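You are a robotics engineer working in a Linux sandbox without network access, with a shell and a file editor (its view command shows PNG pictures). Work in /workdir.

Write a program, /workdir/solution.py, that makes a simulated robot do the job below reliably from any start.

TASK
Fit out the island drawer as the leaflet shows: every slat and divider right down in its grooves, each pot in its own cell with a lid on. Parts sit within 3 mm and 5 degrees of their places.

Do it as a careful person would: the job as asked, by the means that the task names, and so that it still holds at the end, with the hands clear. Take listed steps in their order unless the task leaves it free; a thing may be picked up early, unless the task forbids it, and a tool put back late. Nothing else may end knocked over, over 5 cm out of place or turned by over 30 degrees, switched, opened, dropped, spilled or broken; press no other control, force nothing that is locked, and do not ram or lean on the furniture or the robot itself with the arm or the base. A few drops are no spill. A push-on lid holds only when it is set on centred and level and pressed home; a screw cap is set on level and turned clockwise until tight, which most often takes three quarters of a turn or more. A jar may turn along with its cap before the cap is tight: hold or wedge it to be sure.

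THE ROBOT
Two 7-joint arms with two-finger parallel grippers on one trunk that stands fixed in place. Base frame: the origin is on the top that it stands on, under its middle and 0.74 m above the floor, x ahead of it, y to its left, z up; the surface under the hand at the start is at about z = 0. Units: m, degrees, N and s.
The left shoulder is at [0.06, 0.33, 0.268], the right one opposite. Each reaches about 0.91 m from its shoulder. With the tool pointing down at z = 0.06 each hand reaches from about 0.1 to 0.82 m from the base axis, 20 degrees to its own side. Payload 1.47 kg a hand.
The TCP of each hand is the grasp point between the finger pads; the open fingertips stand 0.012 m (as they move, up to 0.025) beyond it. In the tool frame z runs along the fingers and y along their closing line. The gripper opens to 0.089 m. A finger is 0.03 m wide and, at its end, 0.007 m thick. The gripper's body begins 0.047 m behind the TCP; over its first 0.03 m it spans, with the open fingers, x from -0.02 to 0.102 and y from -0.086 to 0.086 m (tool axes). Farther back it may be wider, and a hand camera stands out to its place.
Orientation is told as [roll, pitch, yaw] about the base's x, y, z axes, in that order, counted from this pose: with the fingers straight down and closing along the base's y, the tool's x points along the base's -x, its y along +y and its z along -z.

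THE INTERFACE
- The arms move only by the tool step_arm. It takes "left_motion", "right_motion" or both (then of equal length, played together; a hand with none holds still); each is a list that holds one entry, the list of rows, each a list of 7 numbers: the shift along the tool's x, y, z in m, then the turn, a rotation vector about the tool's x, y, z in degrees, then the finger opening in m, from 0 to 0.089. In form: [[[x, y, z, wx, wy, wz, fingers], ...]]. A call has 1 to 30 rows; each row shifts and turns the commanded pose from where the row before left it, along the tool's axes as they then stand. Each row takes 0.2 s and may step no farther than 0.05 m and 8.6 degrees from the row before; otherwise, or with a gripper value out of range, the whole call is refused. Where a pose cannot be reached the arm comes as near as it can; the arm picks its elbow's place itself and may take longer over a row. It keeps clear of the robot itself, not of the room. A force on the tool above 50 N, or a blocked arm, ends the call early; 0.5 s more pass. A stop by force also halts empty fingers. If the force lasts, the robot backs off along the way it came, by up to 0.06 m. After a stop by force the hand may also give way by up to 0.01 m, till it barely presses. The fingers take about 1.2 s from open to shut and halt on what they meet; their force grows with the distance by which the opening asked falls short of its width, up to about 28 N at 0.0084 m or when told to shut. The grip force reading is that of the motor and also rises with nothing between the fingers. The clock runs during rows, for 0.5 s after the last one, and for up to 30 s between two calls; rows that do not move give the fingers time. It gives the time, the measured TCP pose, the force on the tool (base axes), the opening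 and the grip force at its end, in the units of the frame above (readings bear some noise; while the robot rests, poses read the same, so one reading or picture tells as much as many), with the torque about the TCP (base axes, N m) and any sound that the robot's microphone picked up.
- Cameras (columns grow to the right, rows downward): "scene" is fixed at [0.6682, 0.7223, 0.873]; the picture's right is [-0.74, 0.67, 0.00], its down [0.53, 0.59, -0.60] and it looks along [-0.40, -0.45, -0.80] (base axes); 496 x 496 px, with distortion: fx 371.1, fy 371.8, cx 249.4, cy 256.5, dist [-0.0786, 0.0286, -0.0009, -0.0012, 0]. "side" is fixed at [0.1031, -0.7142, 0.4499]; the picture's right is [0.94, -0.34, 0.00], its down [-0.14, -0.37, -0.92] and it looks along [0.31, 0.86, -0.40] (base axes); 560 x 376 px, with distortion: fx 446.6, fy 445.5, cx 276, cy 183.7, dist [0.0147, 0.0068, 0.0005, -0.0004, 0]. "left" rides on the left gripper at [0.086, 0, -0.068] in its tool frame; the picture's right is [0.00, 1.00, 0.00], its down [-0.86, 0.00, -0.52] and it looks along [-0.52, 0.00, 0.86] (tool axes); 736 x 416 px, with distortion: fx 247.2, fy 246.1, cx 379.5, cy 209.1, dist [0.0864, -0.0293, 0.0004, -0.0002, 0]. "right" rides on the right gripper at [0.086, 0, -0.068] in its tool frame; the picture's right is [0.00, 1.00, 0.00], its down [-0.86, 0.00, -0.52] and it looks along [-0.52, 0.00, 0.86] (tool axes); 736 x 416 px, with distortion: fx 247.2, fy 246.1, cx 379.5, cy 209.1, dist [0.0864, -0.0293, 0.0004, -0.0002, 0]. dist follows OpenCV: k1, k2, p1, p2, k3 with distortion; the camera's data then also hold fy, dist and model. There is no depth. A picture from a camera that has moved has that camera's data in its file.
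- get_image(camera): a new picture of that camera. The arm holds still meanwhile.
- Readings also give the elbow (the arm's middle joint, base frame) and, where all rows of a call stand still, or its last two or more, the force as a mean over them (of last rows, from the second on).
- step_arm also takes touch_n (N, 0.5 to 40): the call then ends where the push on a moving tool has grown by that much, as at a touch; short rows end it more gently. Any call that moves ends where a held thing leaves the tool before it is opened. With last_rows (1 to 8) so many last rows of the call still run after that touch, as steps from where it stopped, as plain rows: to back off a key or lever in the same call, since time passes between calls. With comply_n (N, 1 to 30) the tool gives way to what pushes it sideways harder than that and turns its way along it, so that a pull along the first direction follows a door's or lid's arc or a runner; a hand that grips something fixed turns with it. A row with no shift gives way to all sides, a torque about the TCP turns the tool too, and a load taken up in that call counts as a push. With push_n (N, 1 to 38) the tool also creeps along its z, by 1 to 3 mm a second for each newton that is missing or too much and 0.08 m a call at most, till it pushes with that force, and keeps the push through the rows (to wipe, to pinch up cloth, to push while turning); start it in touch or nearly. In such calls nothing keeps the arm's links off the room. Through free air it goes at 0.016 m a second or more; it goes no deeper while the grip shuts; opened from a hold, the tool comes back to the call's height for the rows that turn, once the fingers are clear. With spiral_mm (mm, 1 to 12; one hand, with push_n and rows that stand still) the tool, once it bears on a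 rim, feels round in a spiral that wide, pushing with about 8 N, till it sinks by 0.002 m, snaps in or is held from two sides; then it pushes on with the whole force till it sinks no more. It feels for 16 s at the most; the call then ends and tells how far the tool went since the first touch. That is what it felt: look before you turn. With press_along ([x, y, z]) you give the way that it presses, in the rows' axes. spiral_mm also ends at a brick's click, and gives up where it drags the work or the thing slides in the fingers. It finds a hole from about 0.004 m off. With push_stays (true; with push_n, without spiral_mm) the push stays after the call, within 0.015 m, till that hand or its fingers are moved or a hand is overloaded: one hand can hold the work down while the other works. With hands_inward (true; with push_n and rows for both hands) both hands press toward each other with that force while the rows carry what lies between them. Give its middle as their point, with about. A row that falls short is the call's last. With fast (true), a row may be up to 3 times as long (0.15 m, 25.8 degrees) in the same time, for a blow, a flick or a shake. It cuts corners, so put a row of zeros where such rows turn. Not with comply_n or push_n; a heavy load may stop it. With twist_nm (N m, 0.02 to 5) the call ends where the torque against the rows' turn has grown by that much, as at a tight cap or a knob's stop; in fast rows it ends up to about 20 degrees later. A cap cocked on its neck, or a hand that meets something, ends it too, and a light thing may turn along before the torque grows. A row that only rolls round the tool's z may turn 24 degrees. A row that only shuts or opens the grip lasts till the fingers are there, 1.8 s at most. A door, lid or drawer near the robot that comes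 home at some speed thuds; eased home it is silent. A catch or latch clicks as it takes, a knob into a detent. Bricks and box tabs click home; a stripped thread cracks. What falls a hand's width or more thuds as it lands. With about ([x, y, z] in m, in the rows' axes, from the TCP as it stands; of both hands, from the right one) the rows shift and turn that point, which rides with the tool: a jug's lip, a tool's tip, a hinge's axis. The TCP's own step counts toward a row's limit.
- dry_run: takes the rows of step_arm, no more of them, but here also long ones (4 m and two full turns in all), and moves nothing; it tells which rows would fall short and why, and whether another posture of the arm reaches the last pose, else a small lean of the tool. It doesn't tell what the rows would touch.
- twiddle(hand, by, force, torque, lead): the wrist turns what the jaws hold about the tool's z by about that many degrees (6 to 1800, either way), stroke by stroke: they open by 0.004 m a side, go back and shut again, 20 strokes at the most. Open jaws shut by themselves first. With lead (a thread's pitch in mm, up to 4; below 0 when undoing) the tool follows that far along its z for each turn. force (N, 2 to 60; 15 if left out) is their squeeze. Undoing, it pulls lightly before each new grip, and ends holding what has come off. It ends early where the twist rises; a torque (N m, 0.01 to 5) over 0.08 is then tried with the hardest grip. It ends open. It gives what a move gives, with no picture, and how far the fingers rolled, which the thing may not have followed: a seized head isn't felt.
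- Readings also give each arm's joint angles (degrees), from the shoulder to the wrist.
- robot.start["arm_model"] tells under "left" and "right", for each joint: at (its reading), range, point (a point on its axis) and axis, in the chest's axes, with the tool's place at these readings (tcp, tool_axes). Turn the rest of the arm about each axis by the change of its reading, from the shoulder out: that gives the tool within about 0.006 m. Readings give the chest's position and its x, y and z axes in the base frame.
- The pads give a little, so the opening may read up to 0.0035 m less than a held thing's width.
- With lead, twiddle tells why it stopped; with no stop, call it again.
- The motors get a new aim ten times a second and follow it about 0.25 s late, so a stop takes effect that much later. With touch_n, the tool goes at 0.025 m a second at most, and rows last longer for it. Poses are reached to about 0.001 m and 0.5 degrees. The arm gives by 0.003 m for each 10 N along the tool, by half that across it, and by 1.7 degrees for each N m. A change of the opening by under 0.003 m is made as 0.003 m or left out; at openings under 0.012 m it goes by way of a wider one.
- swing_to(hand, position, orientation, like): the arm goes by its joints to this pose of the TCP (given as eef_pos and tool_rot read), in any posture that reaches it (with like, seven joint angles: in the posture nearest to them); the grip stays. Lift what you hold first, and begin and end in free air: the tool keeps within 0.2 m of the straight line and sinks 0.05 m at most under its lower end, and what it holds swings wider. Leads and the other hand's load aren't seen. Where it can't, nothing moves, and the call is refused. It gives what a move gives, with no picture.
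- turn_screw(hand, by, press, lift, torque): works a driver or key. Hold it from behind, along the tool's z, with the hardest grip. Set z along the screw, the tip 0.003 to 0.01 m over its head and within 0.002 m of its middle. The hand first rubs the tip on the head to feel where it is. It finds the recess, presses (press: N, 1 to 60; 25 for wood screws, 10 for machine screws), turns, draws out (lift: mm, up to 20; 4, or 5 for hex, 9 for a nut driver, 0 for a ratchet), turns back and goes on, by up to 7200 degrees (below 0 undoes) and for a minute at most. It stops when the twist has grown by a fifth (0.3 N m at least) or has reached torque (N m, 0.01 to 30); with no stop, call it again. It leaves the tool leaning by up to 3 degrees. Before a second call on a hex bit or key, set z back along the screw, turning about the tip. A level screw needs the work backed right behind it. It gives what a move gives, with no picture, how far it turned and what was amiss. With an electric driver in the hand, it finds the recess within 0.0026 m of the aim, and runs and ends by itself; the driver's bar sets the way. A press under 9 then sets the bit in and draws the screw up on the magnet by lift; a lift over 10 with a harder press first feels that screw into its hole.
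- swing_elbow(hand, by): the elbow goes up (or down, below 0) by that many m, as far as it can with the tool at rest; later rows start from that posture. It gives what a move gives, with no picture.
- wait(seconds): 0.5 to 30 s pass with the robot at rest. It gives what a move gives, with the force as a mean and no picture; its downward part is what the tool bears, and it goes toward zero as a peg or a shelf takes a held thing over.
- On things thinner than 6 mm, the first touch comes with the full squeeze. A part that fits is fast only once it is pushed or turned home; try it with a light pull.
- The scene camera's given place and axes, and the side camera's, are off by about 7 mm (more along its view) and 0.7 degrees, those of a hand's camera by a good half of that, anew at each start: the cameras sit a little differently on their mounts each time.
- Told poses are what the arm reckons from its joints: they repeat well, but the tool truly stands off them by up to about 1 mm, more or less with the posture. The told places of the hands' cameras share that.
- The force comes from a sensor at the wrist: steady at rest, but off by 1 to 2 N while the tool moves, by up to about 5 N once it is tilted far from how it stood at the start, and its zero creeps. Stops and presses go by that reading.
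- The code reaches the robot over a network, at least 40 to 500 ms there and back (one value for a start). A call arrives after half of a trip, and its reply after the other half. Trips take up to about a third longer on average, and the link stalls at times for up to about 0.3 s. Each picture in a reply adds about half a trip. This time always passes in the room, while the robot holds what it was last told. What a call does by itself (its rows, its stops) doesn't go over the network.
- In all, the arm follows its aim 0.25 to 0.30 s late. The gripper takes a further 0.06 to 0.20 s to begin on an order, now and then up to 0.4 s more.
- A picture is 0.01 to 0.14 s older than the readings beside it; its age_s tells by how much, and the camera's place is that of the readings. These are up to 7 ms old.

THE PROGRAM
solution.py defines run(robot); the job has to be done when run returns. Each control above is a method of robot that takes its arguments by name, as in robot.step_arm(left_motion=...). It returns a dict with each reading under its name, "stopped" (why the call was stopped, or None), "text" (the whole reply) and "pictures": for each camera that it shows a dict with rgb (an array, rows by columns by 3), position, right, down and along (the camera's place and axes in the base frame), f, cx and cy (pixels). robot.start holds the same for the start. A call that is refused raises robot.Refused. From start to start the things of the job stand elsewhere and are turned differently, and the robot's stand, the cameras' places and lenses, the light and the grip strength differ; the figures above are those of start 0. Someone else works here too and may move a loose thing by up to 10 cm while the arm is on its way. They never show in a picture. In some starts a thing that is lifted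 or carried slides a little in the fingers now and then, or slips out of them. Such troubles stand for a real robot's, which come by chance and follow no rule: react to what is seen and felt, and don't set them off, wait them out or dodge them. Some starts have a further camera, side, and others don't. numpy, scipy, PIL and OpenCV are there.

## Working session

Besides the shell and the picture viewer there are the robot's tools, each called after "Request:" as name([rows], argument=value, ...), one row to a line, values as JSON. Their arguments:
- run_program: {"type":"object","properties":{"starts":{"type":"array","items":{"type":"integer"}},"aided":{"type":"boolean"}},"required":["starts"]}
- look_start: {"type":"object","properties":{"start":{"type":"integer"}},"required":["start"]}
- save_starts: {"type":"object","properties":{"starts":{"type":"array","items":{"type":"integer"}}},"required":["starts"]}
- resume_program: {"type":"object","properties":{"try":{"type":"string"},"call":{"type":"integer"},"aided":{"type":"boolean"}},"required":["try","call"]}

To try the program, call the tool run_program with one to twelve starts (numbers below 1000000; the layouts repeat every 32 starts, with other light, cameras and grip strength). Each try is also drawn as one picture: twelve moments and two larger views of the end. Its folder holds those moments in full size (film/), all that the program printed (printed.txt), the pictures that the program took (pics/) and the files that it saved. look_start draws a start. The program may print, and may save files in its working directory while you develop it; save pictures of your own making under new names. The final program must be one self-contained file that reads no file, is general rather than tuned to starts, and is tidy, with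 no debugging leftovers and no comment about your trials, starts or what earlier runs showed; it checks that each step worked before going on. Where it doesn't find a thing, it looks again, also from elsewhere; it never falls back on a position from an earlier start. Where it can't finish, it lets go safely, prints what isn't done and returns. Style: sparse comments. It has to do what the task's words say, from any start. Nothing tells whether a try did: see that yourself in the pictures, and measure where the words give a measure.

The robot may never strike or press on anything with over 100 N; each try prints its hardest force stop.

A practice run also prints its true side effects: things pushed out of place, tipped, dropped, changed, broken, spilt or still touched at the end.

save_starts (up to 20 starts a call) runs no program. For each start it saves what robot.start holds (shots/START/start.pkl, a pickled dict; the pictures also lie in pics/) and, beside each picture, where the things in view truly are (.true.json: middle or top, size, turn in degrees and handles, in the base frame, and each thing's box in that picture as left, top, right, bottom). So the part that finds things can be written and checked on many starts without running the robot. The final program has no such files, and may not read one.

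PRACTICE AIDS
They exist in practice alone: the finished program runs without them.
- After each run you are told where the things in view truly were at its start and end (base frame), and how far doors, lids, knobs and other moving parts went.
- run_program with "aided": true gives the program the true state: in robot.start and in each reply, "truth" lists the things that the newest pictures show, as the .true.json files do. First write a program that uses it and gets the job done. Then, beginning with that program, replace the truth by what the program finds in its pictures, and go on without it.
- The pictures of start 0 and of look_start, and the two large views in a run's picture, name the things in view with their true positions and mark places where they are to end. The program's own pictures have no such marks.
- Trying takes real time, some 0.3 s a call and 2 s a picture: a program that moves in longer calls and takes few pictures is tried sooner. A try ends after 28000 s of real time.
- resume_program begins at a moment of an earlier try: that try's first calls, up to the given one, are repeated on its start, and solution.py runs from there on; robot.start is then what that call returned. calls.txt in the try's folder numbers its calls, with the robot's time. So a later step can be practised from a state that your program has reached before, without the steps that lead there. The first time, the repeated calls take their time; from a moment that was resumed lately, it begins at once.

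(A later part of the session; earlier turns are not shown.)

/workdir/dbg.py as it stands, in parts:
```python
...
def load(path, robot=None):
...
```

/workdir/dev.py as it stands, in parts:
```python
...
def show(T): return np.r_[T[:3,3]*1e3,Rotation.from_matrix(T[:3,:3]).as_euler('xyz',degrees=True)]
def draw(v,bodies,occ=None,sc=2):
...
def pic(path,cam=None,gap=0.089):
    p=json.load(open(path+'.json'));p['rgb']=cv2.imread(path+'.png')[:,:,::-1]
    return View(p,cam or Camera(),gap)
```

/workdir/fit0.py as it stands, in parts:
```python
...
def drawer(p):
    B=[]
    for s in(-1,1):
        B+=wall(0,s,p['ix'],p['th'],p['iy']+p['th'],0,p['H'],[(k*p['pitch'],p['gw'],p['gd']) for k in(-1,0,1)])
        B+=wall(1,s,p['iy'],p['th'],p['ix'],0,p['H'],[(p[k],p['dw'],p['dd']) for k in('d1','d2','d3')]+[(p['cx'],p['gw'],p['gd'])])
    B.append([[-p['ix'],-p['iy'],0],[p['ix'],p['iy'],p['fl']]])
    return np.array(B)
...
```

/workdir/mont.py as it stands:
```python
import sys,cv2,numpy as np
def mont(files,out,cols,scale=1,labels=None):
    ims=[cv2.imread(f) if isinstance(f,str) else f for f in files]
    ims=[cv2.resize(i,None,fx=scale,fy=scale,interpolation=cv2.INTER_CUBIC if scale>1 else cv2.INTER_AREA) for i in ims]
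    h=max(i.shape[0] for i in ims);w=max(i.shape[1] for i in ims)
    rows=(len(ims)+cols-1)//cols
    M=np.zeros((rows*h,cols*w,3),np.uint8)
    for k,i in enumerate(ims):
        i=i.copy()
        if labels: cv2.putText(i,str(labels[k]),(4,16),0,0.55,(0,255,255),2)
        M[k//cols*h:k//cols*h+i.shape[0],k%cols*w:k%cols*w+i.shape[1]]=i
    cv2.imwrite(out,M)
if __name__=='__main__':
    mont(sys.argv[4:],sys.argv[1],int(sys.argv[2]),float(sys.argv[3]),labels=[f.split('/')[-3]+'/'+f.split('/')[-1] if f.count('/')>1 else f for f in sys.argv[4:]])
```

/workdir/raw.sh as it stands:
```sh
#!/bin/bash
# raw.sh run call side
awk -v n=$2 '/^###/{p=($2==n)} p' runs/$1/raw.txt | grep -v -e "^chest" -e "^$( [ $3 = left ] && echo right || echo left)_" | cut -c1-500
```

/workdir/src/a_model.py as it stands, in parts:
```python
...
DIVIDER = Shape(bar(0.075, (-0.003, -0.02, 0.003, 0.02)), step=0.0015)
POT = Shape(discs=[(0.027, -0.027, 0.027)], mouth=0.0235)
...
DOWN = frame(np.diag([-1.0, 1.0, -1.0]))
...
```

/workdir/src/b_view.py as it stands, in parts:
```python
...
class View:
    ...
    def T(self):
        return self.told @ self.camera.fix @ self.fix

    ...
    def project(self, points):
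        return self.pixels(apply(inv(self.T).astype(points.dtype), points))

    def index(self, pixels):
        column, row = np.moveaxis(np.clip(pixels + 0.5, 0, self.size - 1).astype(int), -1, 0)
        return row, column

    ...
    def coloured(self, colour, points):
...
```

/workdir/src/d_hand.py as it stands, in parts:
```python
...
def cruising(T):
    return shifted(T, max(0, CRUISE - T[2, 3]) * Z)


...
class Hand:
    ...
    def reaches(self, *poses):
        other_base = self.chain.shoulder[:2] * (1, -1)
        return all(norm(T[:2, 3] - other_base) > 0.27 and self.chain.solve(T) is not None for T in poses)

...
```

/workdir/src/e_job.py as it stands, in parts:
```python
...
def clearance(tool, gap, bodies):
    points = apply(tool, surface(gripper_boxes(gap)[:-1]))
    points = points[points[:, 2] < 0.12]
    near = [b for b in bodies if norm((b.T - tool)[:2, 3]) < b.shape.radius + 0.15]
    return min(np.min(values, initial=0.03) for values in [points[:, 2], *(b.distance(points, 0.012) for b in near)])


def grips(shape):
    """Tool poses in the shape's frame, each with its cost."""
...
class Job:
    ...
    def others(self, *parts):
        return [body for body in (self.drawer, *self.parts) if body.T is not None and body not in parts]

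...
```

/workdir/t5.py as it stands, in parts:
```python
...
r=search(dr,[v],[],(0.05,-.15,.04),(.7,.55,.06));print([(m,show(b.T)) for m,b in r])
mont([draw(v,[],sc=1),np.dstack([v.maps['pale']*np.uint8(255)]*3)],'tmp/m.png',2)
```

Request:
run_program(starts=[1,2,4,5,6,7], aided=true)

```text
start 1: the program ran to its end; ended at 578 s after 306 calls; force stops 0; side effects: dw divider3 is still touched; picture: runs/010_start1/film.png
truly, at the start (base frame, m): cross slat middle [0.332, 0.577, 0.025], turned 0.0 degrees; grooved slat middle [0.33, 0.485, 0.025], turned 0.0 degrees; grooved slat middle [0.33, 0.531, 0.025], turned -180.0 degrees; grooved slat middle [0.33, 0.623, 0.025], turned 0.0 degrees; walnut divider middle [0.21, 0.015, 0.024], turned 0.0 degrees; walnut divider middle [0.21, -0.027, 0.024], turned 0.0 degrees; walnut divider middle [0.21, -0.069, 0.024], turned 0.0 degrees; walnut divider middle [0.21, -0.111, 0.024], turned 0.0 degrees; walnut divider middle [0.21, -0.153, 0.024], turned 0.0 degrees; blue spice pot middle [0.471, -0.095, 0.027], turned -56.0 degrees; oak pot lid middle [0.289, -0.218, 0.013], turned 111.0 degrees; white spice pot middle [0.299, 0.012, 0.027], turned -63.0 degrees; oak pot lid middle [0.491, -0.217, 0.013], turned 57.0 degrees; red spice pot middle [0.407, -0.004, 0.027], turned -69.0 degrees; oak pot lid middle [0.491, 0.005, 0.013], turned -15.0 degrees; yellow spice pot middle [0.326, -0.068, 0.027], turned -87.0 degrees
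truly, at the end (base frame, m): cross slat middle [0.383, 0.25, 0.031], turned 90.0 degrees; grooved slat middle [0.321, 0.168, 0.031], turned 0.0 degrees; grooved slat middle [0.321, 0.25, 0.031], turned 0.0 degrees; grooved slat middle [0.32, 0.332, 0.031], turned 0.0 degrees; walnut divider middle [0.232, 0.373, 0.03], turned -90.0 degrees; walnut divider middle [0.331, 0.373, 0.03], turned 90.0 degrees; walnut divider middle [0.281, 0.209, 0.03], turned -90.0 degrees; walnut divider middle [0.21, -0.11, 0.155], turned 0.0 degrees; walnut divider middle [0.21, -0.153, 0.024], turned 0.0 degrees; blue spice pot middle [0.471, -0.095, 0.027], turned -56.0 degrees; oak pot lid middle [0.289, -0.218, 0.013], turned 111.0 degrees; white spice pot middle [0.299, 0.012, 0.027], turned -63.0 degrees; oak pot lid middle [0.491, -0.217, 0.013], turned 57.0 degrees; red spice pot middle [0.407, -0.004, 0.027], turned -69.0 degrees; oak pot lid middle [0.491, 0.005, 0.013], turned -15.0 degrees; yellow spice pot middle [0.326, -0.068, 0.027], turned -87.0 degrees
getattr(s.r, name)(**k)
             ~~~~~~~~~~~~~~~~~~^^^^^
           ~~~~~~~~~~~~^^
Refused: it found no way there; nothing moved

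start 2: the program ran to its end; ended at 559 s after 355 calls; force stops 0; side effects: none; picture: runs/010_start2/film.png
truly, at the start (base frame, m): cross slat middle [0.332, 0.577, 0.025], turned 0.0 degrees; grooved slat middle [0.33, 0.485, 0.025], turned 0.0 degrees; grooved slat middle [0.33, 0.531, 0.025], turned -180.0 degrees; grooved slat middle [0.33, 0.623, 0.025], turned 0.0 degrees; walnut divider middle [0.21, 0.015, 0.024], turned 0.0 degrees; walnut divider middle [0.21, -0.027, 0.024], turned 0.0 degrees; walnut divider middle [0.21, -0.069, 0.024], turned 0.0 degrees; walnut divider middle [0.21, -0.111, 0.024], turned 0.0 degrees; walnut divider middle [0.21, -0.153, 0.024], turned 0.0 degrees; blue spice pot middle [0.394, -0.111, 0.027], turned -98.0 degrees; oak pot lid middle [0.303, -0.181, 0.013], turned -86.0 degrees; white spice pot middle [0.302, 0.001, 0.027], turned -83.0 degrees; oak pot lid middle [0.364, -0.282, 0.013], turned 133.0 degrees; red spice pot middle [0.401, 0.025, 0.027], turned -89.0 degrees; oak pot lid middle [0.478, 0.007, 0.013], turned -101.0 degrees; yellow spice pot middle [0.298, -0.098, 0.027], turned -89.0 degrees
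truly, at the end (base frame, m): cross slat middle [0.383, 0.25, 0.031], turned -90.0 degrees; grooved slat middle [0.319, 0.168, 0.031], turned 0.0 degrees; grooved slat middle [0.32, 0.25, 0.031], turned 0.0 degrees; grooved slat middle [0.32, 0.332, 0.031], turned 0.0 degrees; walnut divider middle [0.232, 0.374, 0.03], turned -90.0 degrees; walnut divider middle [0.331, 0.373, 0.03], turned 90.0 degrees; walnut divider middle [0.281, 0.208, 0.03], turned 90.0 degrees; walnut divider middle [0.329, 0.127, 0.03], turned 90.0 degrees; walnut divider middle [0.232, 0.126, 0.03], turned -90.0 degrees; blue spice pot middle [0.394, -0.111, 0.027], turned -98.0 degrees; oak pot lid middle [0.303, -0.181, 0.013], turned -86.0 degrees; white spice pot middle [0.302, 0.001, 0.027], turned -83.0 degrees; oak pot lid middle [0.364, -0.282, 0.013], turned 133.0 degrees; red spice pot middle [0.401, 0.025, 0.027], turned -89.0 degrees; oak pot lid middle [0.478, 0.007, 0.013], turned -101.0 degrees; yellow spice pot middle [0.298, -0.098, 0.027], turned -89.0 degrees
getattr(s.r, name)(**k)
             ~~~~~~~~~~~~~~~~~~^^^^^
           ~~~~~~~~~~~~^^
Refused: it found no way there; nothing moved

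start 4: the program ran to its end; ended at 1072 s after 637 calls; force stops 0; side effects: none; picture: runs/010_start4/film.png
truly, at the start (base frame, m): cross slat middle [0.332, 0.577, 0.025], turned 0.0 degrees; grooved slat middle [0.33, 0.485, 0.025], turned 0.0 degrees; grooved slat middle [0.33, 0.531, 0.025], turned -180.0 degrees; grooved slat middle [0.33, 0.623, 0.025], turned 0.0 degrees; walnut divider middle [0.21, 0.015, 0.024], turned 0.0 degrees; walnut divider middle [0.21, -0.027, 0.024], turned 0.0 degrees; walnut divider middle [0.21, -0.069, 0.024], turned 0.0 degrees; walnut divider middle [0.21, -0.111, 0.024], turned 0.0 degrees; walnut divider middle [0.21, -0.153, 0.024], turned 0.0 degrees; blue spice pot middle [0.473, -0.074, 0.027], turned -108.0 degrees; oak pot lid middle [0.373, -0.272, 0.013], turned -28.0 degrees; white spice pot middle [0.297, -0.009, 0.027], turned -89.0 degrees; oak pot lid middle [0.371, -0.185, 0.013], turned 176.0 degrees; red spice pot middle [0.374, 0.005, 0.027], turned -73.0 degrees; oak pot lid middle [0.523, 0.019, 0.013], turned 156.0 degrees; yellow spice pot middle [0.3, -0.105, 0.027], turned -97.0 degrees
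truly, at the end (base frame, m): cross slat middle [0.384, 0.286, 0.061], turned 91.0 degrees; grooved slat middle [0.322, 0.201, 0.049], turned 2.0 degrees; grooved slat middle [0.32, 0.282, 0.061], turned 1.0 degrees; grooved slat middle [0.316, 0.373, 0.081], turned 20.0 degrees; walnut divider middle [0.205, 0.4, 0.024], turned -89.0 degrees; walnut divider middle [0.302, 0.404, 0.024], turned 92.0 degrees; walnut divider middle [0.265, 0.241, 0.018], turned 139.0 degrees; walnut divider middle [0.236, 0.159, 0.052], turned 84.0 degrees; walnut divider middle [0.346, 0.17, 0.015], turned 118.0 degrees; blue spice pot middle [0.496, 0.393, 0.027], turned -86.0 degrees; oak pot lid middle [0.373, -0.272, 0.013], turned -28.0 degrees; white spice pot middle [0.431, 0.241, 0.089], turned 70.0 degrees; oak pot lid middle [0.371, -0.185, 0.013], turned 176.0 degrees; red spice pot middle [0.374, 0.005, 0.027], turned -73.0 degrees; oak pot lid middle [0.523, 0.019, 0.013], turned 156.0 degrees; yellow spice pot middle [0.3, -0.105, 0.027], turned -97.0 degrees
run
    Job(robot).do()
    ~~~~~~~~~~~~~^^
  File "solution.py", line 953, in do
    self.install(index)
    ~~~~~~~~~~~~^^^^^^^
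  File "solution.py", line 921, in install
    goal[:2, 3] = self.fitted[index - len(POT_PLAN)].T[:2, 3]
                  ~~~~~~~~~~~^^^^^^^^^^^^^^^^^^^^^^^
KeyError: 9

start 5: the program ran to its end; ended at 1158 s after 711 calls; force stops 0; side effects: none; picture: runs/010_start5/film.png
truly, at the start (base frame, m): cross slat middle [0.332, 0.577, 0.025], turned 0.0 degrees; grooved slat middle [0.33, 0.485, 0.025], turned 0.0 degrees; grooved slat middle [0.33, 0.531, 0.025], turned -180.0 degrees; grooved slat middle [0.33, 0.623, 0.025], turned 0.0 degrees; walnut divider middle [0.21, 0.015, 0.024], turned 0.0 degrees; walnut divider middle [0.21, -0.027, 0.024], turned 0.0 degrees; walnut divider middle [0.21, -0.069, 0.024], turned 0.0 degrees; walnut divider middle [0.21, -0.111, 0.024], turned 0.0 degrees; walnut divider middle [0.21, -0.153, 0.024], turned 0.0 degrees; blue spice pot middle [0.465, -0.093, 0.027], turned -119.0 degrees; oak pot lid middle [0.283, -0.223, 0.013], turned 117.0 degrees; white spice pot middle [0.294, 0.008, 0.027], turned -82.0 degrees; oak pot lid middle [0.458, -0.181, 0.013], turned -86.0 degrees; red spice pot middle [0.396, 0.022, 0.027], turned 95.0 degrees; oak pot lid middle [0.511, 0.017, 0.013], turned -100.0 degrees; yellow spice pot middle [0.349, -0.076, 0.027], turned -71.0 degrees
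truly, at the end (base frame, m): cross slat middle [0.381, 0.303, 0.059], turned 94.0 degrees; grooved slat middle [0.323, 0.163, 0.048], turned -1.0 degrees; grooved slat middle [0.317, 0.36, 0.073], turned 23.0 degrees; grooved slat middle [0.396, 0.194, 0.08], turned 85.0 degrees; walnut divider middle [0.231, 0.375, 0.03], turned -89.0 degrees; walnut divider middle [0.333, 0.375, 0.03], turned 98.0 degrees; walnut divider middle [0.286, 0.372, 0.019], turned 34.0 degrees; walnut divider middle [0.29, 0.366, 0.013], turned -107.0 degrees; walnut divider middle [0.212, 0.131, 0.013], turned -90.0 degrees; blue spice pot middle [0.42, 0.367, 0.067], turned 144.0 degrees; oak pot lid middle [0.283, -0.223, 0.013], turned 117.0 degrees; white spice pot middle [0.426, 0.293, 0.07], turned 100.0 degrees; oak pot lid middle [0.458, -0.181, 0.013], turned -86.0 degrees; red spice pot middle [0.396, 0.022, 0.027], turned 95.0 degrees; oak pot lid middle [0.511, 0.017, 0.013], turned -100.0 degrees; yellow spice pot middle [0.349, -0.076, 0.027], turned -71.0 degrees
run
    Job(robot).do()
    ~~~~~~~~~~~~~^^
  File "solution.py", line 953, in do
    self.install(index)
    ~~~~~~~~~~~~^^^^^^^
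  File "solution.py", line 921, in install
    goal[:2, 3] = self.fitted[index - len(POT_PLAN)].T[:2, 3]
                  ~~~~~~~~~~~^^^^^^^^^^^^^^^^^^^^^^^
KeyError: 9

start 6: the program ran to its end; ended at 1007 s after 616 calls; force stops 0; side effects: none; picture: runs/010_start6/film.png
truly, at the start (base frame, m): cross slat middle [0.332, 0.577, 0.025], turned 0.0 degrees; grooved slat middle [0.33, 0.485, 0.025], turned 0.0 degrees; grooved slat middle [0.33, 0.531, 0.025], turned -180.0 degrees; grooved slat middle [0.33, 0.623, 0.025], turned 0.0 degrees; walnut divider middle [0.21, 0.015, 0.024], turned 0.0 degrees; walnut divider middle [0.21, -0.027, 0.024], turned 0.0 degrees; walnut divider middle [0.21, -0.069, 0.024], turned 0.0 degrees; walnut divider middle [0.21, -0.111, 0.024], turned 0.0 degrees; walnut divider middle [0.21, -0.153, 0.024], turned 0.0 degrees; blue spice pot middle [0.425, -0.106, 0.027], turned -122.0 degrees; oak pot lid middle [0.271, -0.246, 0.013], turned -168.0 degrees; white spice pot middle [0.301, 0.004, 0.027], turned -95.0 degrees; oak pot lid middle [0.432, -0.243, 0.013], turned 177.0 degrees; red spice pot middle [0.387, 0.018, 0.027], turned -103.0 degrees; oak pot lid middle [0.509, -0.008, 0.013], turned -107.0 degrees; yellow spice pot middle [0.322, -0.108, 0.027], turned -170.0 degrees
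truly, at the end (base frame, m): cross slat middle [0.383, 0.25, 0.031], turned 90.0 degrees; grooved slat middle [0.32, 0.167, 0.031], turned 0.0 degrees; grooved slat middle [0.32, 0.25, 0.031], turned 0.0 degrees; grooved slat middle [0.32, 0.332, 0.031], turned 0.0 degrees; walnut divider middle [0.232, 0.374, 0.03], turned -90.0 degrees; walnut divider middle [0.33, 0.372, 0.03], turned -90.0 degrees; walnut divider middle [0.281, 0.208, 0.03], turned 90.0 degrees; walnut divider middle [0.331, 0.126, 0.03], turned 90.0 degrees; walnut divider middle [0.232, 0.126, 0.03], turned -90.0 degrees; blue spice pot middle [0.424, 0.374, 0.037], turned -123.0 degrees; oak pot lid middle [0.424, 0.127, 0.07], turned -166.0 degrees; white spice pot middle [0.423, 0.291, 0.037], turned 85.0 degrees; oak pot lid middle [0.421, 0.21, 0.07], turned 177.0 degrees; red spice pot middle [0.421, 0.209, 0.037], turned -103.0 degrees; oak pot lid middle [0.424, 0.373, 0.07], turned -17.0 degrees; yellow spice pot middle [0.424, 0.127, 0.037], turned -169.0 degrees

start 7: the program ran to its end; ended at 821 s after 529 calls; force stops 0; side effects: none; picture: runs/010_start7/film.png
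truly, at the start (base frame, m): cross slat middle [0.332, 0.577, 0.025], turned 0.0 degrees; grooved slat middle [0.33, 0.485, 0.025], turned 0.0 degrees; grooved slat middle [0.33, 0.531, 0.025], turned -180.0 degrees; grooved slat middle [0.33, 0.623, 0.025], turned 0.0 degrees; walnut divider middle [0.21, 0.015, 0.024], turned 0.0 degrees; walnut divider middle [0.21, -0.027, 0.024], turned 0.0 degrees; walnut divider middle [0.21, -0.069, 0.024], turned 0.0 degrees; walnut divider middle [0.21, -0.111, 0.024], turned 0.0 degrees; walnut divider middle [0.21, -0.153, 0.024], turned 0.0 degrees; blue spice pot middle [0.401, -0.088, 0.027], turned -84.0 degrees; oak pot lid middle [0.271, -0.258, 0.013], turned 60.0 degrees; white spice pot middle [0.294, 0.028, 0.027], turned -97.0 degrees; oak pot lid middle [0.451, -0.186, 0.013], turned 94.0 degrees; red spice pot middle [0.394, 0.021, 0.027], turned -113.0 degrees; oak pot lid middle [0.526, 0.01, 0.013], turned -70.0 degrees; yellow spice pot middle [0.292, -0.118, 0.027], turned -94.0 degrees
truly, at the end (base frame, m): cross slat middle [0.383, 0.25, 0.031], turned 90.0 degrees; grooved slat middle [0.32, 0.168, 0.031], turned 0.0 degrees; grooved slat middle [0.32, 0.25, 0.031], turned 0.0 degrees; grooved slat middle [0.32, 0.332, 0.031], turned 0.0 degrees; walnut divider middle [0.232, 0.374, 0.03], turned -90.0 degrees; walnut divider middle [0.33, 0.372, 0.03], turned 90.0 degrees; walnut divider middle [0.281, 0.209, 0.03], turned -90.0 degrees; walnut divider middle [0.33, 0.127, 0.03], turned 90.0 degrees; walnut divider middle [0.233, 0.128, 0.03], turned -90.0 degrees; blue spice pot middle [0.423, 0.373, 0.037], turned -84.0 degrees; oak pot lid middle [0.271, -0.258, 0.013], turned 60.0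 degrees; white spice pot middle [0.423, 0.292, 0.037], turned 83.0 degrees; oak pot lid middle [0.423, 0.291, 0.07], turned -176.0 degrees; red spice pot middle [0.422, 0.209, 0.037], turned -113.0 degrees; oak pot lid middle [0.424, 0.372, 0.07], turned 19.0 degrees; yellow spice pot middle [0.292, -0.118, 0.027], turned -94.0 degrees
un
    Job(robot).do()
    ~~~~~~~~~~~~~^^
  File "solution.py", line 953, in do
    self.install(index)
    ~~~~~~~~~~~~^^^^^^^
  File "solution.py", line 921, in install
    goal[:2, 3] = self.fitted[index - len(POT_PLAN)].T[:2, 3]
                  ~~~~~~~~~~~^^^^^^^^^^^^^^^^^^^^^^^
KeyError: 12
```

```bash
cd /workdir; grep -E "SETBACK|GIVE|CRASH|STOP|SOUND|REFUSED|END" runs/010*/log.txt | cut -c10-200
```

```text
start1/log.txt:306 REFUSED swing_to it found no way there; nothing moved
start1/log.txt:306 CRASH Traceback (most recent call last):
start1/log.txt:306 END clock 577.5 real 541 cpu 15
start2/log.txt:219 SETBACK it has been moved
start2/log.txt:355 REFUSED swing_to it found no way there; nothing moved
start2/log.txt:355 CRASH Traceback (most recent call last):
start2/log.txt:355 END clock 559.3 real 543 cpu 17
start4/log.txt:167 SETBACK it doesn't go in
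start4/log.txt:222 SETBACK it doesn't go in
start4/log.txt:251 SETBACK stopped on the way
start4/log.txt:265 GIVE UP no way to carry it there
start4/log.txt:378 SETBACK it doesn't go in
start4/log.txt:433 SETBACK it doesn't go in
start4/log.txt:455 SETBACK the fingers met something
start4/log.txt:541 SETBACK it doesn't go in
start4/log.txt:555 GIVE UP no way to carry it there
start4/log.txt:596 SETBACK it doesn't go in
start4/log.txt:610 GIVE UP no way to carry it there
start4/log.txt:624 STOP stopped (left hand): the held thing left the tool; the commanded pose is now the measured one
start4/log.txt:624 SETBACK stopped on the way
start4/log.txt:637 GIVE UP no way to carry it there
start4/log.txt:637 GIVE UP no way to carry it there
start4/log.txt:637 GIVE UP no way to carry it there
start4/log.txt:637 CRASH Traceback (most recent call last):
start4/log.txt:637 END clock 1072 real 1097 cpu 30
start5/log.txt:169 SETBACK it doesn't go in
start5/log.txt:224 SETBACK it doesn't go in
start5/log.txt:246 SETBACK the fingers met something
start5/log.txt:268 SETBACK the fingers met something
start5/log.txt:323 SETBACK it doesn't go in
start5/log.txt:337 GIVE UP no way to carry it there
start5/log.txt:422 SETBACK it doesn't go in
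start5/log.txt:477 SETBACK it doesn't go in
start5/log.txt:532 SETBACK it doesn't go in
start5/log.txt:546 GIVE UP no way to carry it there
start5/log.txt:588 SETBACK it doesn't go in
start5/log.txt:602 GIVE UP no way to carry it there
start5/log.txt:602 GIVE UP no way to carry it there
start5/log.txt:643 SETBACK it doesn't go in
start5/log.txt:657 GIVE UP no way to carry it there
start5/log.txt:697 SETBACK it doesn't go in
start5/log.txt:711 GIVE UP no way to carry it there
start5/log.txt:711 GIVE UP no way to carry it there
start5/log.txt:711 GIVE UP no way to carry it there
start5/log.txt:711 CRASH Traceback (most recent call last):
start5/log.txt:711 END clock 1158 real 1223 cpu 48
start6/log.txt:138 STOP stopped in row 4 (left hand): the held thing left the tool; the commanded pose is now the measured one
start6/log.txt:143 SETBACK dropped
start6/log.txt:616 END clock 1006 real 977 cpu 24
start7/log.txt:435 GIVE UP no way to carry it there
start7/log.txt:529 CRASH Traceback (most recent call last):
start7/log.txt:529 END clock 821.2 real 824 cpu 20
```

```bash
cd /workdir && for s in 4 5; do awk '$1>=66 && $1<=150' runs/010_start$s/log.txt | grep -v -e found -e checkpoint| cut -c1-170 | head -24; echo; done; for s in 1 2 6 7; do echo start $s; grep -E "inhand" runs/010_start$s/log.txt | sed 's/ tool.*//' | cut -d' ' -f3- | tr '\n' ';'; echo; grep -c "peck.*False" runs/010_start$s/log.txt; done
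```

```text
69 hover 0.97 [0.22 0.04 0.03 1.95 0.05 0.03]
72 hover 0.9 [0.03 -0.15 0.04 1.22 0.06 0.02]
75 grip 0.012 [0.1 0.1 0.5] [-0.07 -0.05 -0.03] [-0.13 0.21 0.33 -0.1 -0.1 -0.02]
83 inhand 0.7 [0.47 -0.16 1.11 -0.02 0.34 0.22] tool [0.28 0.39 0.28 -0.06 -0.02 -0.02] 0.012 [0.5 0 -0.9] [0.01 0.09 -0.01]
85  peck [0 0 0] True [0.53 -0.23 37.1 -0.06 -0.38 0.01] [0.1 -0.4 0.9] [0.18 0.01 0]
86  down 3 [0.63 -0.23 22.7 -0.06 -0.38 0.01] [0 -0.1 0.8] [0.09 0.01 0.02]
87  down 8 [0.56 -0.33 22.7 -0.06 -0.18 0.01] [-0.2 0 0.8] [-0.2 0.07 -0.08]
96 placed 0.39 [0.11 0.05 20.6 -0.15 -0.05 0.09]
96 == 1 grooved slat left [329.5 484.7 24.4 -0.12 0.08 0.31] [0 0 22.4 0 0 0] 0
99 hover 1 [-0.18 0.03 -0.26 -0.19 0.22 0.05]
102 hover 0.97 [0.16 0.31 -0.03 -0.03 0.07 0.01]
105 grip 0.012 [0.9 0 0.1] [-0.01 0.13 -0.02] [0.22 -0.22 -0.55 0.1 0 0.17]
113 inhand 0.95 [0.58 -0.18 0.67 0.1 -0.02 0.28] tool [0.35 0.25 0.09 -0.04 0.13 -0.06] 0.012 [0.2 -0.1 -0.6] [0.02 0.03 0]
115  peck [0 0 0] True [0.06 0.03 36.8 -0.16 0.1 -0.09] [0.1 -0.2 -0.8] [0.03 0.01 0]
116  down 3 [-0.24 0.17 23.3 -0.06 0.1 -0.09] [0.8 0.2 -0.8] [0.01 0 -0.01]
117  down 8 [0.21 -0.13 22.0 -0.06 -0.3 0.01] [0.2 -0.4 -0.6] [0.08 0.05 0.01]
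126 placed 0.88 [-0.16 0.27 15.9 2.03 -2.54 -0.01]
126 == 2 grooved slat left [329.1 530.3 24.2 1.33 -0.06 -179.7] [0 0 22.4 0 0 0] 0
129 hover 0.98 [0.17 -0.17 -0.01 1.3 -0.21 0.04]
132 hover 0.95 [0.08 -0.26 -0.05 1.1 -0.29 -0.04]
135 grip 0.012 [0.1 0.3 0.3] [0.02 0.02 0.01] [0.34 0.4 0.65 -0.1 -0.2 0.24]
143 inhand 0.97 [-0.29 -0.14 1.43 -0.21 0.23 0.25] tool [0.27 0.22 0.27 -0.05 0.08 -0.07] 0.012 [0.3 -0.3 -0.1] [0.05 0.04 0]
145  peck [0 0 0] False [0.11 0.39 44.2 -0.07 -0.1 0.1] [0.1 -0.1 0.8] [0.02 -0.05 -0.02]
147  peck [0.08 0.14 0.02] False [-0.27 -0.41 43.1 -0.07 0.1 0.1] [0.5 0.1 -0.4] [0.01 0.05 -0.02]

69 hover 0.93 [0.06 -0.24 -0.12 0.39 0.17 0.01]
72 hover 0.88 [0.08 0.02 0 0.16 0.12 -0.03]
75 grip 0.012 [0.1 -0.5 0] [0.05 0.02 0.02] [-0.3 0.12 -0.04 0 0 -0.04]
83 inhand 0.81 [-0.49 0.09 1.03 -0.06 -0.04 -0.16] tool [0.03 0.21 0.16 -0.08 0.01 -0.07] 0.012 [0.5 -0.3 -1.1] [0.04 0.08 0]
85  peck [0 0 0] False [-0.16 0.04 43.8 0.12 0.07 0.03] [0.5 0.1 -0.9] [0 0.08 -0.01]
87  peck [-0.44 0.38 0.08] True [-0.12 0 37.6 0.03 -0.33 0.13] [0.1 -0.7 0.5] [0.24 0.05 0.02]
88  down 3 [-0.19 0.44 23.3 0.13 -0.13 0.03] [0.5 -1 0.7] [0.29 0.06 -0.01]
89  down 8 [-0.12 0.44 23.3 0.12 -0.03 0.03] [-0.2 -0.4 0.4] [-0.08 0.1 -0.08]
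98 placed 0.44 [-1.05 0.59 22.5 -1 0.19 0.04]
98 == 1 grooved slat left [328.7 485.4 24.6 -0.11 0.16 -0.12] [0 0 22.4 0 0 0] 0
101 hover 0.98 [0.39 -0.08 -0.16 -0.06 0.17 -0.01]
104 hover 0.96 [0.29 -0.08 -0.09 -0.05 0.05 0]
107 grip 0.012 [0.3 -0.2 0] [0.01 0.02 0.01] [0.11 0.36 0.35 0.2 -0.1 0.08]
115 inhand 0.94 [0.58 0.13 1.27 -0.06 0.22 -0.16] tool [0.72 0.45 0.29 0.01 0.03 -0.05] 0.012 [0 -0.2 -0.9] [0.04 0.01 -0.01]
117  peck [0 0 0] True [0.06 0.11 36.5 -0.17 0.15 0.01] [0.4 -0.1 -0.8] [0.02 0.07 -0.01]
118  down 3 [0.16 0.11 21.1 -0.17 0.15 0.01] [0.4 0.3 -0.6] [0 0.05 0.02]
119  down 8 [0.31 -0.09 19.8 -0.17 -0.25 0.01] [0.5 -0.2 -1] [0.03 0.08 -0.01]
128 placed 0.91 [-0 -0.43 15.8 2.37 -2.37 -0.01]
128 == 2 grooved slat left [328.9 530.5 24.6 2.32 -0.11 179.9] [0 0 22.4 0 0 0] 0
131 hover 0.98 [0.03 0.2 -0.15 2.16 -0.05 -0.04]
134 hover 0.97 [-0.25 -0.07 0.08 1.78 -0.09 0.01]
137 grip 0.012 [0.7 0 -0.2] [0.05 0.11 0] [-0 -0.29 0.17 0 -0.1 -0.03]
145 inhand 0.96 [-0.43 0.16 0.63 -0.03 0.06 -0.16] tool [0.33 0.04 0.29 0.04 0.09 -0.04] 0.012 [0.3 -0.2 -0.8] [0.04 0.05 -0.01]
147  peck [0 0 0] False [-0.02 -0.71 42.7 0.02 -0.25 -0.11] [0.5 -1.1 0] [0.04 0.01 -0.03]

start 1
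0.84 [0.49 0.03 0.02 -0.02 0.17 -0.14];0.95 [0.34 0.09 1.24 -0.01 0.11 -0.11];0.95 [-0.48 0.1 0.94 -0.03 0.04 -0.11];0.91 [0.31 0.09 0.81 0.03 -0.3 -0.13];0.57 [-0.29 -0.22 0.2 -0.03 -0.05 0.04];0.93 [0.66 0.13 0.23 -0.04 -0.02 0.03];0.93 [0.23 0.14 0.22 0.1 0.05 0.02];
8
start 2
0.79 [-0.75 -0.11 1.55 0.22 0.14 -0.19];0.85 [1.28 0 -1.62 0.03 -0.83 -0.15];0.95 [0.27 0.11 1.34 -0.06 0.02 -0.18];0.85 [-0.1 0.16 1.07 0.06 -0.22 -0.16];0.73 [0.76 -0.3 1.01 -0.14 0.03 0.01];0.92 [1.1 0.09 0.53 -0.06 -0.11 0.04];0.92 [1.81 0.07 0.9 0.01 -0.08 0.03];0.69 [0.05 0 0.63 0.23 -0.19 -0.05];0.86 [1.77 -0.25 0.44 0.09 0.07 -0.07];
0
start 6
0.76 [-0.04 -0.05 1.45 -0.11 0.07 0.03];0.64 [0.36 -0.31 -2.79 -0.03 -0.89 -0.05];0.96 [0.1 -0.06 1.3 -0.03 0.21 0.05];0.94 [-0.13 -0.03 1.62 0.12 -0.32 0.08];0.96 [-0.77 -0.08 0.37 0.13 0.08 0.09];0.95 [0.44 -0.08 0.61 0.24 -0.08 -0];0.84 [0.39 -0.15 0.26 0.01 -0.07 -0.01];0.85 [0.01 -0.23 0.48 0.04 -0.06 0.05];0.93 [0.47 -0.17 0.34 -0.03 -0.02 -0.02];0.76 [-0.19 -0.12 0.72 -0.2 0.36 -0.02];0.81 [0.17 -0 0.56 -0.27 -0.74 -0.01];0.74 [-0.17 0.01 -0.69 0 -0.82 -0.08];0.78 [-0.08 0.02 0.62 -0.19 0.3 -0.01];0.8 [0.56 0.07 0.78 0.08 -0.25 -0.01];0.77 [0.87 0.04 1.13 0.05 -0.15 -0.02];0.79 [1.18 0.68 0.4 0.07 -0.06 -0.05];0.75 [0.64 0.08 0.21 0.05 -0.15 -0.01];
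3
start 7
0.69 [-0.05 0.11 0.47 -0.15 -0.06 0.09];0.95 [-0.04 0.07 0.71 0.05 0.03 0.14];0.99 [0.35 0.2 1.12 -0.05 0.21 0.09];0.88 [-0.36 -0.14 -0.03 0.06 0.12 0.18];0.74 [1.18 -0.32 0.59 -0.19 -0.12 -0.03];0.91 [0.62 0.07 0.22 0.02 -0.04 0.08];0.84 [0.51 -0.01 0.19 0.01 -0.1 0.02];0.75 [0.44 -0 0.48 0.07 -0.1 0.13];0.94 [0.32 -0.16 0.69 -0.08 0.04 -0.03];0.81 [0.05 -0.31 -0.18 -0.22 0.58 0.01];0.83 [0.69 0.09 0.01 -0.1 -0.51 -0];0.75 [0.17 -0.05 0.25 0.05 -0.8 -0.07];0.74 [0.15 0.23 0.4 0.07 -0.21 0.01];0.76 [0.88 0.12 0.42 0.04 -0.27 0.03];0.78 [0.85 -0.07 0.61 -0.03 -0.16 -0.01];
5
```

```bash
cd /workdir && awk '$1>=96 && $1<=165' runs/010_start6/log.txt | grep -v -e checkpoint -e hover| cut -c1-150; echo; awk '$1>=100 && $1<=128' runs/010_start2/log.txt | grep -v -e checkpoint -e hover| cut -c1-150; echo;  grep -A9 "lid [lr]" runs/010_start6/log.txt | grep -v hover | cut -c1-130 | head -18; grep -h -B1 -A1 placed runs/010_start[67]/log.txt | grep placed | cut -d' ' -f3- | tr '\n' ';'; ./raw.sh 010_start1 305 right | grep -e joint -e eef; ./raw.sh 010_start2 354 right | grep -e joint -e eef -e '###';  tail -22 runs/010_start[12]/log.txt | grep ==; grep == runs/010_start[12]/log.txt | tail -12 | cut -c10-
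```

```text
96 placed 0.8 [0.54 0.03 -1.18 -0.46 0.01 0.09]
96 == 1 grooved slat left [329.7 484.5 24.5 -0.21 -0.09 0.14] [0 0 22.4 0 0 0] 0
105 grip 0.012 [-0.1 -0.4 0.5] [0.04 0 -0.01] [0.33 0.4 -0.1 0.2 0.1 0.12]
113 inhand 0.64 [0.36 -0.31 -2.79 -0.03 -0.89 -0.05] tool [0.25 -0.23 0.2 0.1 -0.03 -0.1] 0.012 [0 -0.1 -1] [0.01 0 0]
115  peck [0 0 0] True [-0.21 0.15 36.7 -0.13 -0.02 -0.07] [0 0 -0.5] [0 -0.01 0]
116  down 3 [-0.65 0.25 4.52 -0.13 0.08 -0.07] [-0.7 0.1 1.3] [0.04 0.17 -0.02]
117  down 8 [-0.41 0.15 4.52 -0.13 -0.02 -0.07] [0 -0.2 0.8] [0.06 0.01 0.01]
126 placed 0.96 [-0.33 0.1 -0.13 0.45 0.01 -0.02]
126 == 2 grooved slat left [329.4 529.9 24.1 1.82 0.09 -179.8] [0 0 22.4 0 0 0] 0
135 grip 0.012 [0.2 0 0.3] [0.07 0.02 0] [-0.13 0.27 0.39 -0.2 0 0.05]
138 STOP stopped in row 4 (left hand): the held thing left the tool; the commanded pose is now the measured one
143 SETBACK dropped
157 found grooved slat 0.88 [329.5 530.8 24.0 -1.81 0.03 -179.9]
157 == 2 grooved slat left [329.5 530.8 24.0 -1.81 0.03 -179.9] [0 0 22.4 0 0 0] 0

105 grip 0.0121 [-0.4 0.1 0.4] [-0.01 0.08 0.03] [0.53 -0.18 -0.53 0.1 0 -0.08]
113 inhand 0.85 [1.28 0 -1.62 0.03 -0.83 -0.15] tool [0.71 0.23 0.47 0.05 0.08 -0.08] 0.0121 [-0.3 0 -0.8] [-0.01 -0.05 0]
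115  peck [0 0 0] True [0.02 0.12 36.8 -0.02 -0.15 -0.12] [-0.1 0.3 -0.8] [-0.03 -0.01 0]
116  down 3 [-0.63 -0.28 2.2 -0.02 -0.05 -0.12] [-0.5 0.5 0.2] [-0.04 -0.15 0.01]
117  down 8 [-0.58 -0.18 2.2 -0.02 -0.15 -0.02] [-0.9 0.1 1.6] [-0.04 0.14 0]
126 placed 0.94 [-0.45 -0.18 -0.78 0.29 0.1 -0.09]
126 == 2 grooved slat left [329.1 530.5 24.0 1.78 0.08 180.0] [0 0 22.4 0 0 0] 0

491 == 13 lid left [509.3 -8.22 11.9 -0.09 -0.15 4.49] [0 0 26.3 0 0 0] 90
500 grip 0.0152 [-0.5 -0.8 -0.7] [0.12 -0.05 -0.02] [0.36 -0.16 -0.02 0.1 0 -0.2]
508 inhand 0.8 [0.56 0.07 0.78 0.08 -0.25 -0.01] tool [0.21 0.25 0.31 0.02 0.11 -0.03] 0.0152 [-0.2 -0.5 -0.4] [0.08 -0.02 -0.02]
510  peck [0 0 0] True [-0.07 -0.25 1.94 -0.05 -0.24 -0.01] [-0.3 -0.6 -0.5] [0.08 -0.04 -0.02]
511  down 3 [0.43 -0.55 -1.96 -0.05 -0.24 -0.01] [-0.3 -0.5 0] [0.07 -0.04 -0.02]
512  down 8 [0.43 -0.85 -1.96 -0.05 -0.24 -0.01] [-0.7 -0.8 0.1] [0.1 -0.06 -0.02]
513  down 25 [0.43 -0.85 -2.06 -0.05 -0.24 -0.01] [-2.9 -1 7.2] [0.1 0.06 -0.02]
522 placed 0.75 [-0.83 -0.67 -1.66 -0.71 0.38 -0.01]
--
522 == 14 lid left [611.2 -15.6 12.2 0.05 -0.46 -8.96] [0 0 26.3 0 0 0] 90
531 grip 0.0152 [-0.1 -0.6 -0.4] [0.08 0 -0.03] [0.13 0.18 0.05 0.1 0 0]
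539 inhand 0.77 [0.87 0.04 1.13 0.05 -0.15 -0.02] tool [0.61 0.14 0.2 0.01 0.07 -0.06] 0.0152 [-0.3 -0.7 -0.6] [0.09 -0.04 -0.02]
541  peck [0 0 0] True [0.06 -0.05 1.89 -0.16 0.12 -0.09] [-0.4 -0.6 -1] [0.07 -0.06 -0.02]
542  down 3 [0.01 -0.41 -2.21 -0.06 0.02 -0.09] [-0.3 -0.9 0] [0.1 -0.02 -0.02]
543  down 8 [0 -0.75 -2.21 -0.16 0.02 -0.09] [-0.1 -0.7 0.1] [0.09 0 -0.02]
544  down 25 [-0.1 -0.81 -2.31 -0.06 0.02 -0.09] [-2.3 -0.4 6.5] [0.13 0.15 -0.02]
553 placed 0.84 [-0.57 -0.45 -2.14 -0.47 0.27 -0.09]
--
0.8 [0.54 0.03 -1.18 -0.46 0.01 0.09];0.96 [-0.33 0.1 -0.13 0.45 0.01 -0.02];0.97 [0.07 0.04 -0.43 0.07 -0.06 0.01];0.98 [-0.02 0.19 -0.88 0.28 0.05 -0.03];0.89 [-0.45 -0.23 -0.66 0.03 0.4 0.27];0.88 [-1.05 -0.14 -0.13 0.13 0.69 0.24];0.85 [-1.69 -0.98 -0.45 -0.45 0.34 0.06];0.93 [2 0.29 -0.61 -0.36 -0.34 -0.03];0.96 [1.48 -0.77 -0.88 -0.44 0.42 0.21];0.97 [1.4 0.42 -0.7 -0.09 -0.04 0.17];0.97 [-1.29 0.62 -0.62 0.04 0.1 0.26];0.96 [-0.87 -0.06 -0.67 -0.07 -0.03 0.15];0.85 [1.69 -0.54 -0.59 -0.14 -0.05 -0.01];0.75 [-0.83 -0.67 -1.66 -0.71 0.38 -0.01];0.84 [-0.57 -0.45 -2.14 -0.47 0.27 -0.09];0.84 [0.16 0.91 -2.27 -0.18 -0.8 -0.25];0.82 [-0.04 0.76 -1.65 -0.23 -0.96 0.22];0.8 [0.46 -0.23 -0.16 0.76 0.16 -0.04];0.94 [-0.6 0.07 -0.46 0.21 -0.02 0.1];0.93 [0.61 0.24 0.1 1.14 -0.01 0.02];0.94 [0.23 0.26 -0.42 0.1 0.07 -0.1];0.9 [0.41 0.07 -0.29 -0.03 -0.43 -0.18];0.81 [0.06 -0.28 -0.48 -0.4 -0.18 -0.11];0.92 [0.85 -0.12 0.6 0.6 -0.2 0.11];0.8 [-1.34 0.48 -0.09 0.5 0.04 -0.6];0.96 [1.67 0.3 0.35 0.34 0.06 0.16];0.97 [1.32 0.08 0.19 0.01 0 0.05];0.96 [-0.9 -0.82 -0.02 -0.1 -0.07 0.05];0.96 [-0.29 -0.72 -0.51 -0.14 -0.1 -0.13];0.72 [-0.63 -0.95 -1.29 -0.73 0.08 0.17];0.82 [-0.61 -0.24 -1.69 -0.64 0.5 0.15];0.8 [-0.91 0.73 -2.01 -0.36 -0.72 -0.06];right_eef_pos: [0.1798, -0.5698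, 0.2679]
right_joint angles: [-61.5, -42.5, -1.5, 146.0, -1.0, 76.5, -2.6]
left joints allow a turn about the tool's z of: [50.0, -310.0]
### 354 swing_to {'hand': 'right', 'position': [0.1799, -0.5698000000000001, 0.2681], 'orientation': [0.0, 0.0, 120.00000000000004], 'like': [-63.42970203773571, -42.41726831065451, 0.0, 145.97785525101327, -0.0014211592414471923, 76.4379234166721, -3.435465585833697]} 
right_eef_pos: [0.1795, -0.57, 0.2681]
right_joint angles: [-61.6, -42.6, -1.6, 146.1, -0.9, 76.4, -2.4]
start1/log.txt:292 == 7 divider left [209.6 -110.9 24.1 -0.04 0.03 -0.09] [10.2 0 26.0 0 24.0 0] 180
start2/log.txt:65 == 0 cross slat left [331.1 578.3 23.7 -3.42 0.04 179.9] [0 0 20.4 0 0 0] 0
start2/log.txt:96 == 1 grooved slat left [329.3 485.0 23.9 -0.32 0.08 -0.04] [0 0 22.4 0 0 0] 0
start2/log.txt:126 == 2 grooved slat left [329.1 530.5 24.0 1.78 0.08 180.0] [0 0 22.4 0 0 0] 0
start2/log.txt:156 == 3 grooved slat left [329.4 623.4 23.8 0.92 0.07 -0.04] [0 0 22.4 0 0 180.0] 0
start2/log.txt:186 == 4 divider left [209.5 13.7 23.5 1.01 0.22 0.04] [-10.2 0 26.0 0 -24.0 0] 180
start2/log.txt:216 == 5 divider left [209.4 -28.4 23.7 0.67 -0 0.11] [0 0 28.2 0 0 0] 0
start2/log.txt:232 == 5 divider left [209.9 -26.8 23.8 0.07 -0.03 -0.12] [0 0 28.2 0 0 0] 0
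start2/log.txt:262 == 6 divider left [208.7 -70.8 23.7 -0.73 0.05 0.62] [0 0 28.2 0 0 0] 0
start2/log.txt:292 == 7 divider right [209.1 -154.4 23.9 0.39 0.13 179.9] [-10.2 0 26.0 0 -24.0 0] 0
start2/log.txt:323 == 8 divider right [208.9 -112.2 23.8 0.24 -0.02 -0.31] [0 0 28.2 0 0 0] 0
start2/log.txt:353 == 9 blue pot left [394.2 -112.1 25.9 -0.1 -0.59 8.01] [0 0 41.9 0 0 0] 90tail: option used in invalid context -- 2
```

```bash
cd /workdir && cat > t6.py <<'E'
from dev import *
import glob
job=load(glob.glob('runs/010_start1/k*_cp7.pkl')[0])['job']
goal=job.drawer.T@job.places[7][1]
part=[p for p in job.parts if p.name=='divider' and p not in job.fitted.values()][0]
for c,g in grips(DIVIDER):
    print(c,show(g@DOWN),round(clearance(goal@g,.014,job.others(part)),4),round(clearance(part.T@g,.022,job.others(part)),4),[h.reaches(goal@g) for h in job.hands],[h.reaches(cruising(goal@g)) for h in job.hands],[h.reaches(part.T@g) for h in job.hands])
job=load(glob.glob('runs/010_start7/k*_cp12.pkl')[0])['job']
print([(p.name,show(p.T)[:3]) if p.T is not None else p.name for p in job.parts[4:8]])
E
python3 t6.py; grep found runs/010_start7/log.txt | grep pot;  grep -h found runs/0{08,10}_start*/log.txt | grep yellow; awk '$1>=216 && $1<=220' runs/010_start2/log.txt
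```

```text
0.0 [ 0.   0.  28.2  0.   0.   0. ] 0.012 0.012 [True, False] [True, False] [False, True]
1.2 [ -5.24   0.    27.65   0.   -12.     0.  ] 0.012 0.012 [True, False] [True, False] [False, True]
1.2 [ 5.24  0.   27.65  0.   12.    0.  ] 0.012 0.012 [True, False] [True, False] [False, False]
2.4 [-10.25   0.    26.02   0.   -24.     0.  ] 0.0075 0.012 [True, True] [True, True] [False, True]
2.4 [10.25  0.   26.02  0.   24.    0.  ] 0.0098 0.012 [False, False] [True, False] [False, False]
0.0 [  0.    0.   28.2   0.    0.  180. ] 0.012 0.012 [True, False] [True, False] [False, True]
1.2 [  5.24  -0.    27.65   0.   -12.   180.  ] 0.012 0.012 [True, False] [True, False] [False, False]
1.2 [ -5.24   0.    27.65   0.    12.   180.  ] 0.012 0.012 [True, False] [True, False] [False, True]
2.4 [ 10.25  -0.    26.02   0.   -24.   180.  ] 0.0034 0.012 [False, False] [True, False] [False, False]
2.4 [-10.25   0.    26.02   0.    24.   180.  ] 0.0075 0.012 [True, True] [True, True] [False, True]
[('blue pot', array([423.35, 372.85,  36.99])), ('white pot', array([423.01, 291.59,  36.78])), ('red pot', array([421.91, 208.05,  36.29])), 'yellow pot']
65 found blue pot 0.9 [400.3 -88.3 26.1 -0.05 -0.34 -0.09]
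65 found white pot 0.94 [292.9 28.0 26.4 0.52 0.3 4.62]
65 found red pot 0.92 [394.1 21.0 26.0 0.64 -0.78 11.7]
65 found yellow pot 0.88 [325.6 -67.8 26.2 0.15 0.05 8.96]
65 found yellow pot 0.93 [349.0 -74.6 25.9 0.25 -0.09 2.93]
65 found yellow pot 0.81 [322.1 -108.9 26.2 -0.18 -0.01 3.26]
216 placed 0.81 [1.08 -0.07 -0.65 -0.01 0.17 -0.19]
216 -- checkpoint 5 clock 350.4 real 342 cpu 14
216 == 5 divider left [209.4 -28.4 23.7 0.67 -0 0.11] [0 0 28.2 0 0 0] 0
219 hover 0.43 [0.68 1.7 0.05 0.52 -0.03 -0.42]
219 SETBACK it has been moved
```

```bash
cd /workdir && cat >> dev.py <<'E'
def runviews(d,job,side,a,b):
    cam=[h.camera for h in job.hands if h.side==side][0]
    return [pic(f[:-5],cam) for f in sorted(glob.glob(f'{d}/pics/*_{side}.json'),key=lambda f:int(f.split('/')[-1].split('_')[0]))[a:b]]
def cp(d,tag): return load(sorted(glob.glob(f'runs/{d}/k*_{tag}.pkl'))[0])
E
cat > t7.py <<'E'
from dev import *
ims=[]
for s in (1,2,4,5,6,7):
    d=f'010_start{s}';job=cp(d,'cp0')['job'];V=runviews('runs/'+d,job,'right',7,11)
    p={1:(.326,-.068),2:(.298,-.098),4:(.3,-.105),5:(.349,-.076),6:(.322,-.108),7:(.292,-.118)}[s]
    P=POT.filling*.85+(*p,.027)
    c=np.vstack([v.image[v.index(v.project(P))] for v in V])+8;f=np.c_[np.log(c[:,0]/c[:,1]),np.log(c[:,2]/c[:,1]),c.max(1)-8]
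    print(s,[v.coloured('yellow',P).mean().round(2) for v in V],*[np.quantile(f[:,i],[.02,.1,.5,.9,.98]) for i in range(3)])
    if s in(2,7): ims+=[draw(v,[],sc=1) for v in V[:2]]
mont(ims,'tmp/m.png',2,.7)
E
python3 t7.py
```

```text
1 [np.float64(0.85), np.float64(0.99), np.float64(0.55), np.float64(0.49)] [0.12 0.16 0.26 0.4  0.48] [-1.55 -1.41 -0.71 -0.29 -0.15] [ 34.05  46.97  82.27 135.16 198.13]
2 [np.float64(0.5), np.float64(0.61), np.float64(0.65), np.float64(0.9)] [0.12 0.16 0.25 0.39 0.43] [-1.53 -1.4  -0.68 -0.32 -0.16] [ 30.5   43.42  82.76 141.81 181.06]
4 [np.float64(0.59), np.float64(0.54), np.float64(0.73), np.float64(0.96)] [0.11 0.17 0.27 0.39 0.44] [-1.62 -1.47 -0.74 -0.34 -0.12] [ 32.9   46.3   80.23 140.52 175.66]
5 [np.float64(0.97), np.float64(0.99), np.float64(0.45), np.float64(0.75)] [0.06 0.15 0.27 0.38 0.44] [-1.64 -1.47 -0.76 -0.3  -0.05] [ 30.74  45.13  82.95 154.02 194.88]
6 [np.float64(0.76), np.float64(0.5), np.float64(0.58), np.float64(0.94)] [0.11 0.15 0.27 0.38 0.43] [-1.58 -1.47 -0.74 -0.26 -0.12] [ 34.04  47.78  84.21 145.62 191.98]
7 [np.float64(0.46), np.float64(0.46), np.float64(0.65), np.float64(0.93)] [0.06 0.15 0.25 0.41 0.47] [-1.59 -1.45 -0.68 -0.24 -0.05] [ 31.87  44.37  84.04 145.38 182.27]
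```

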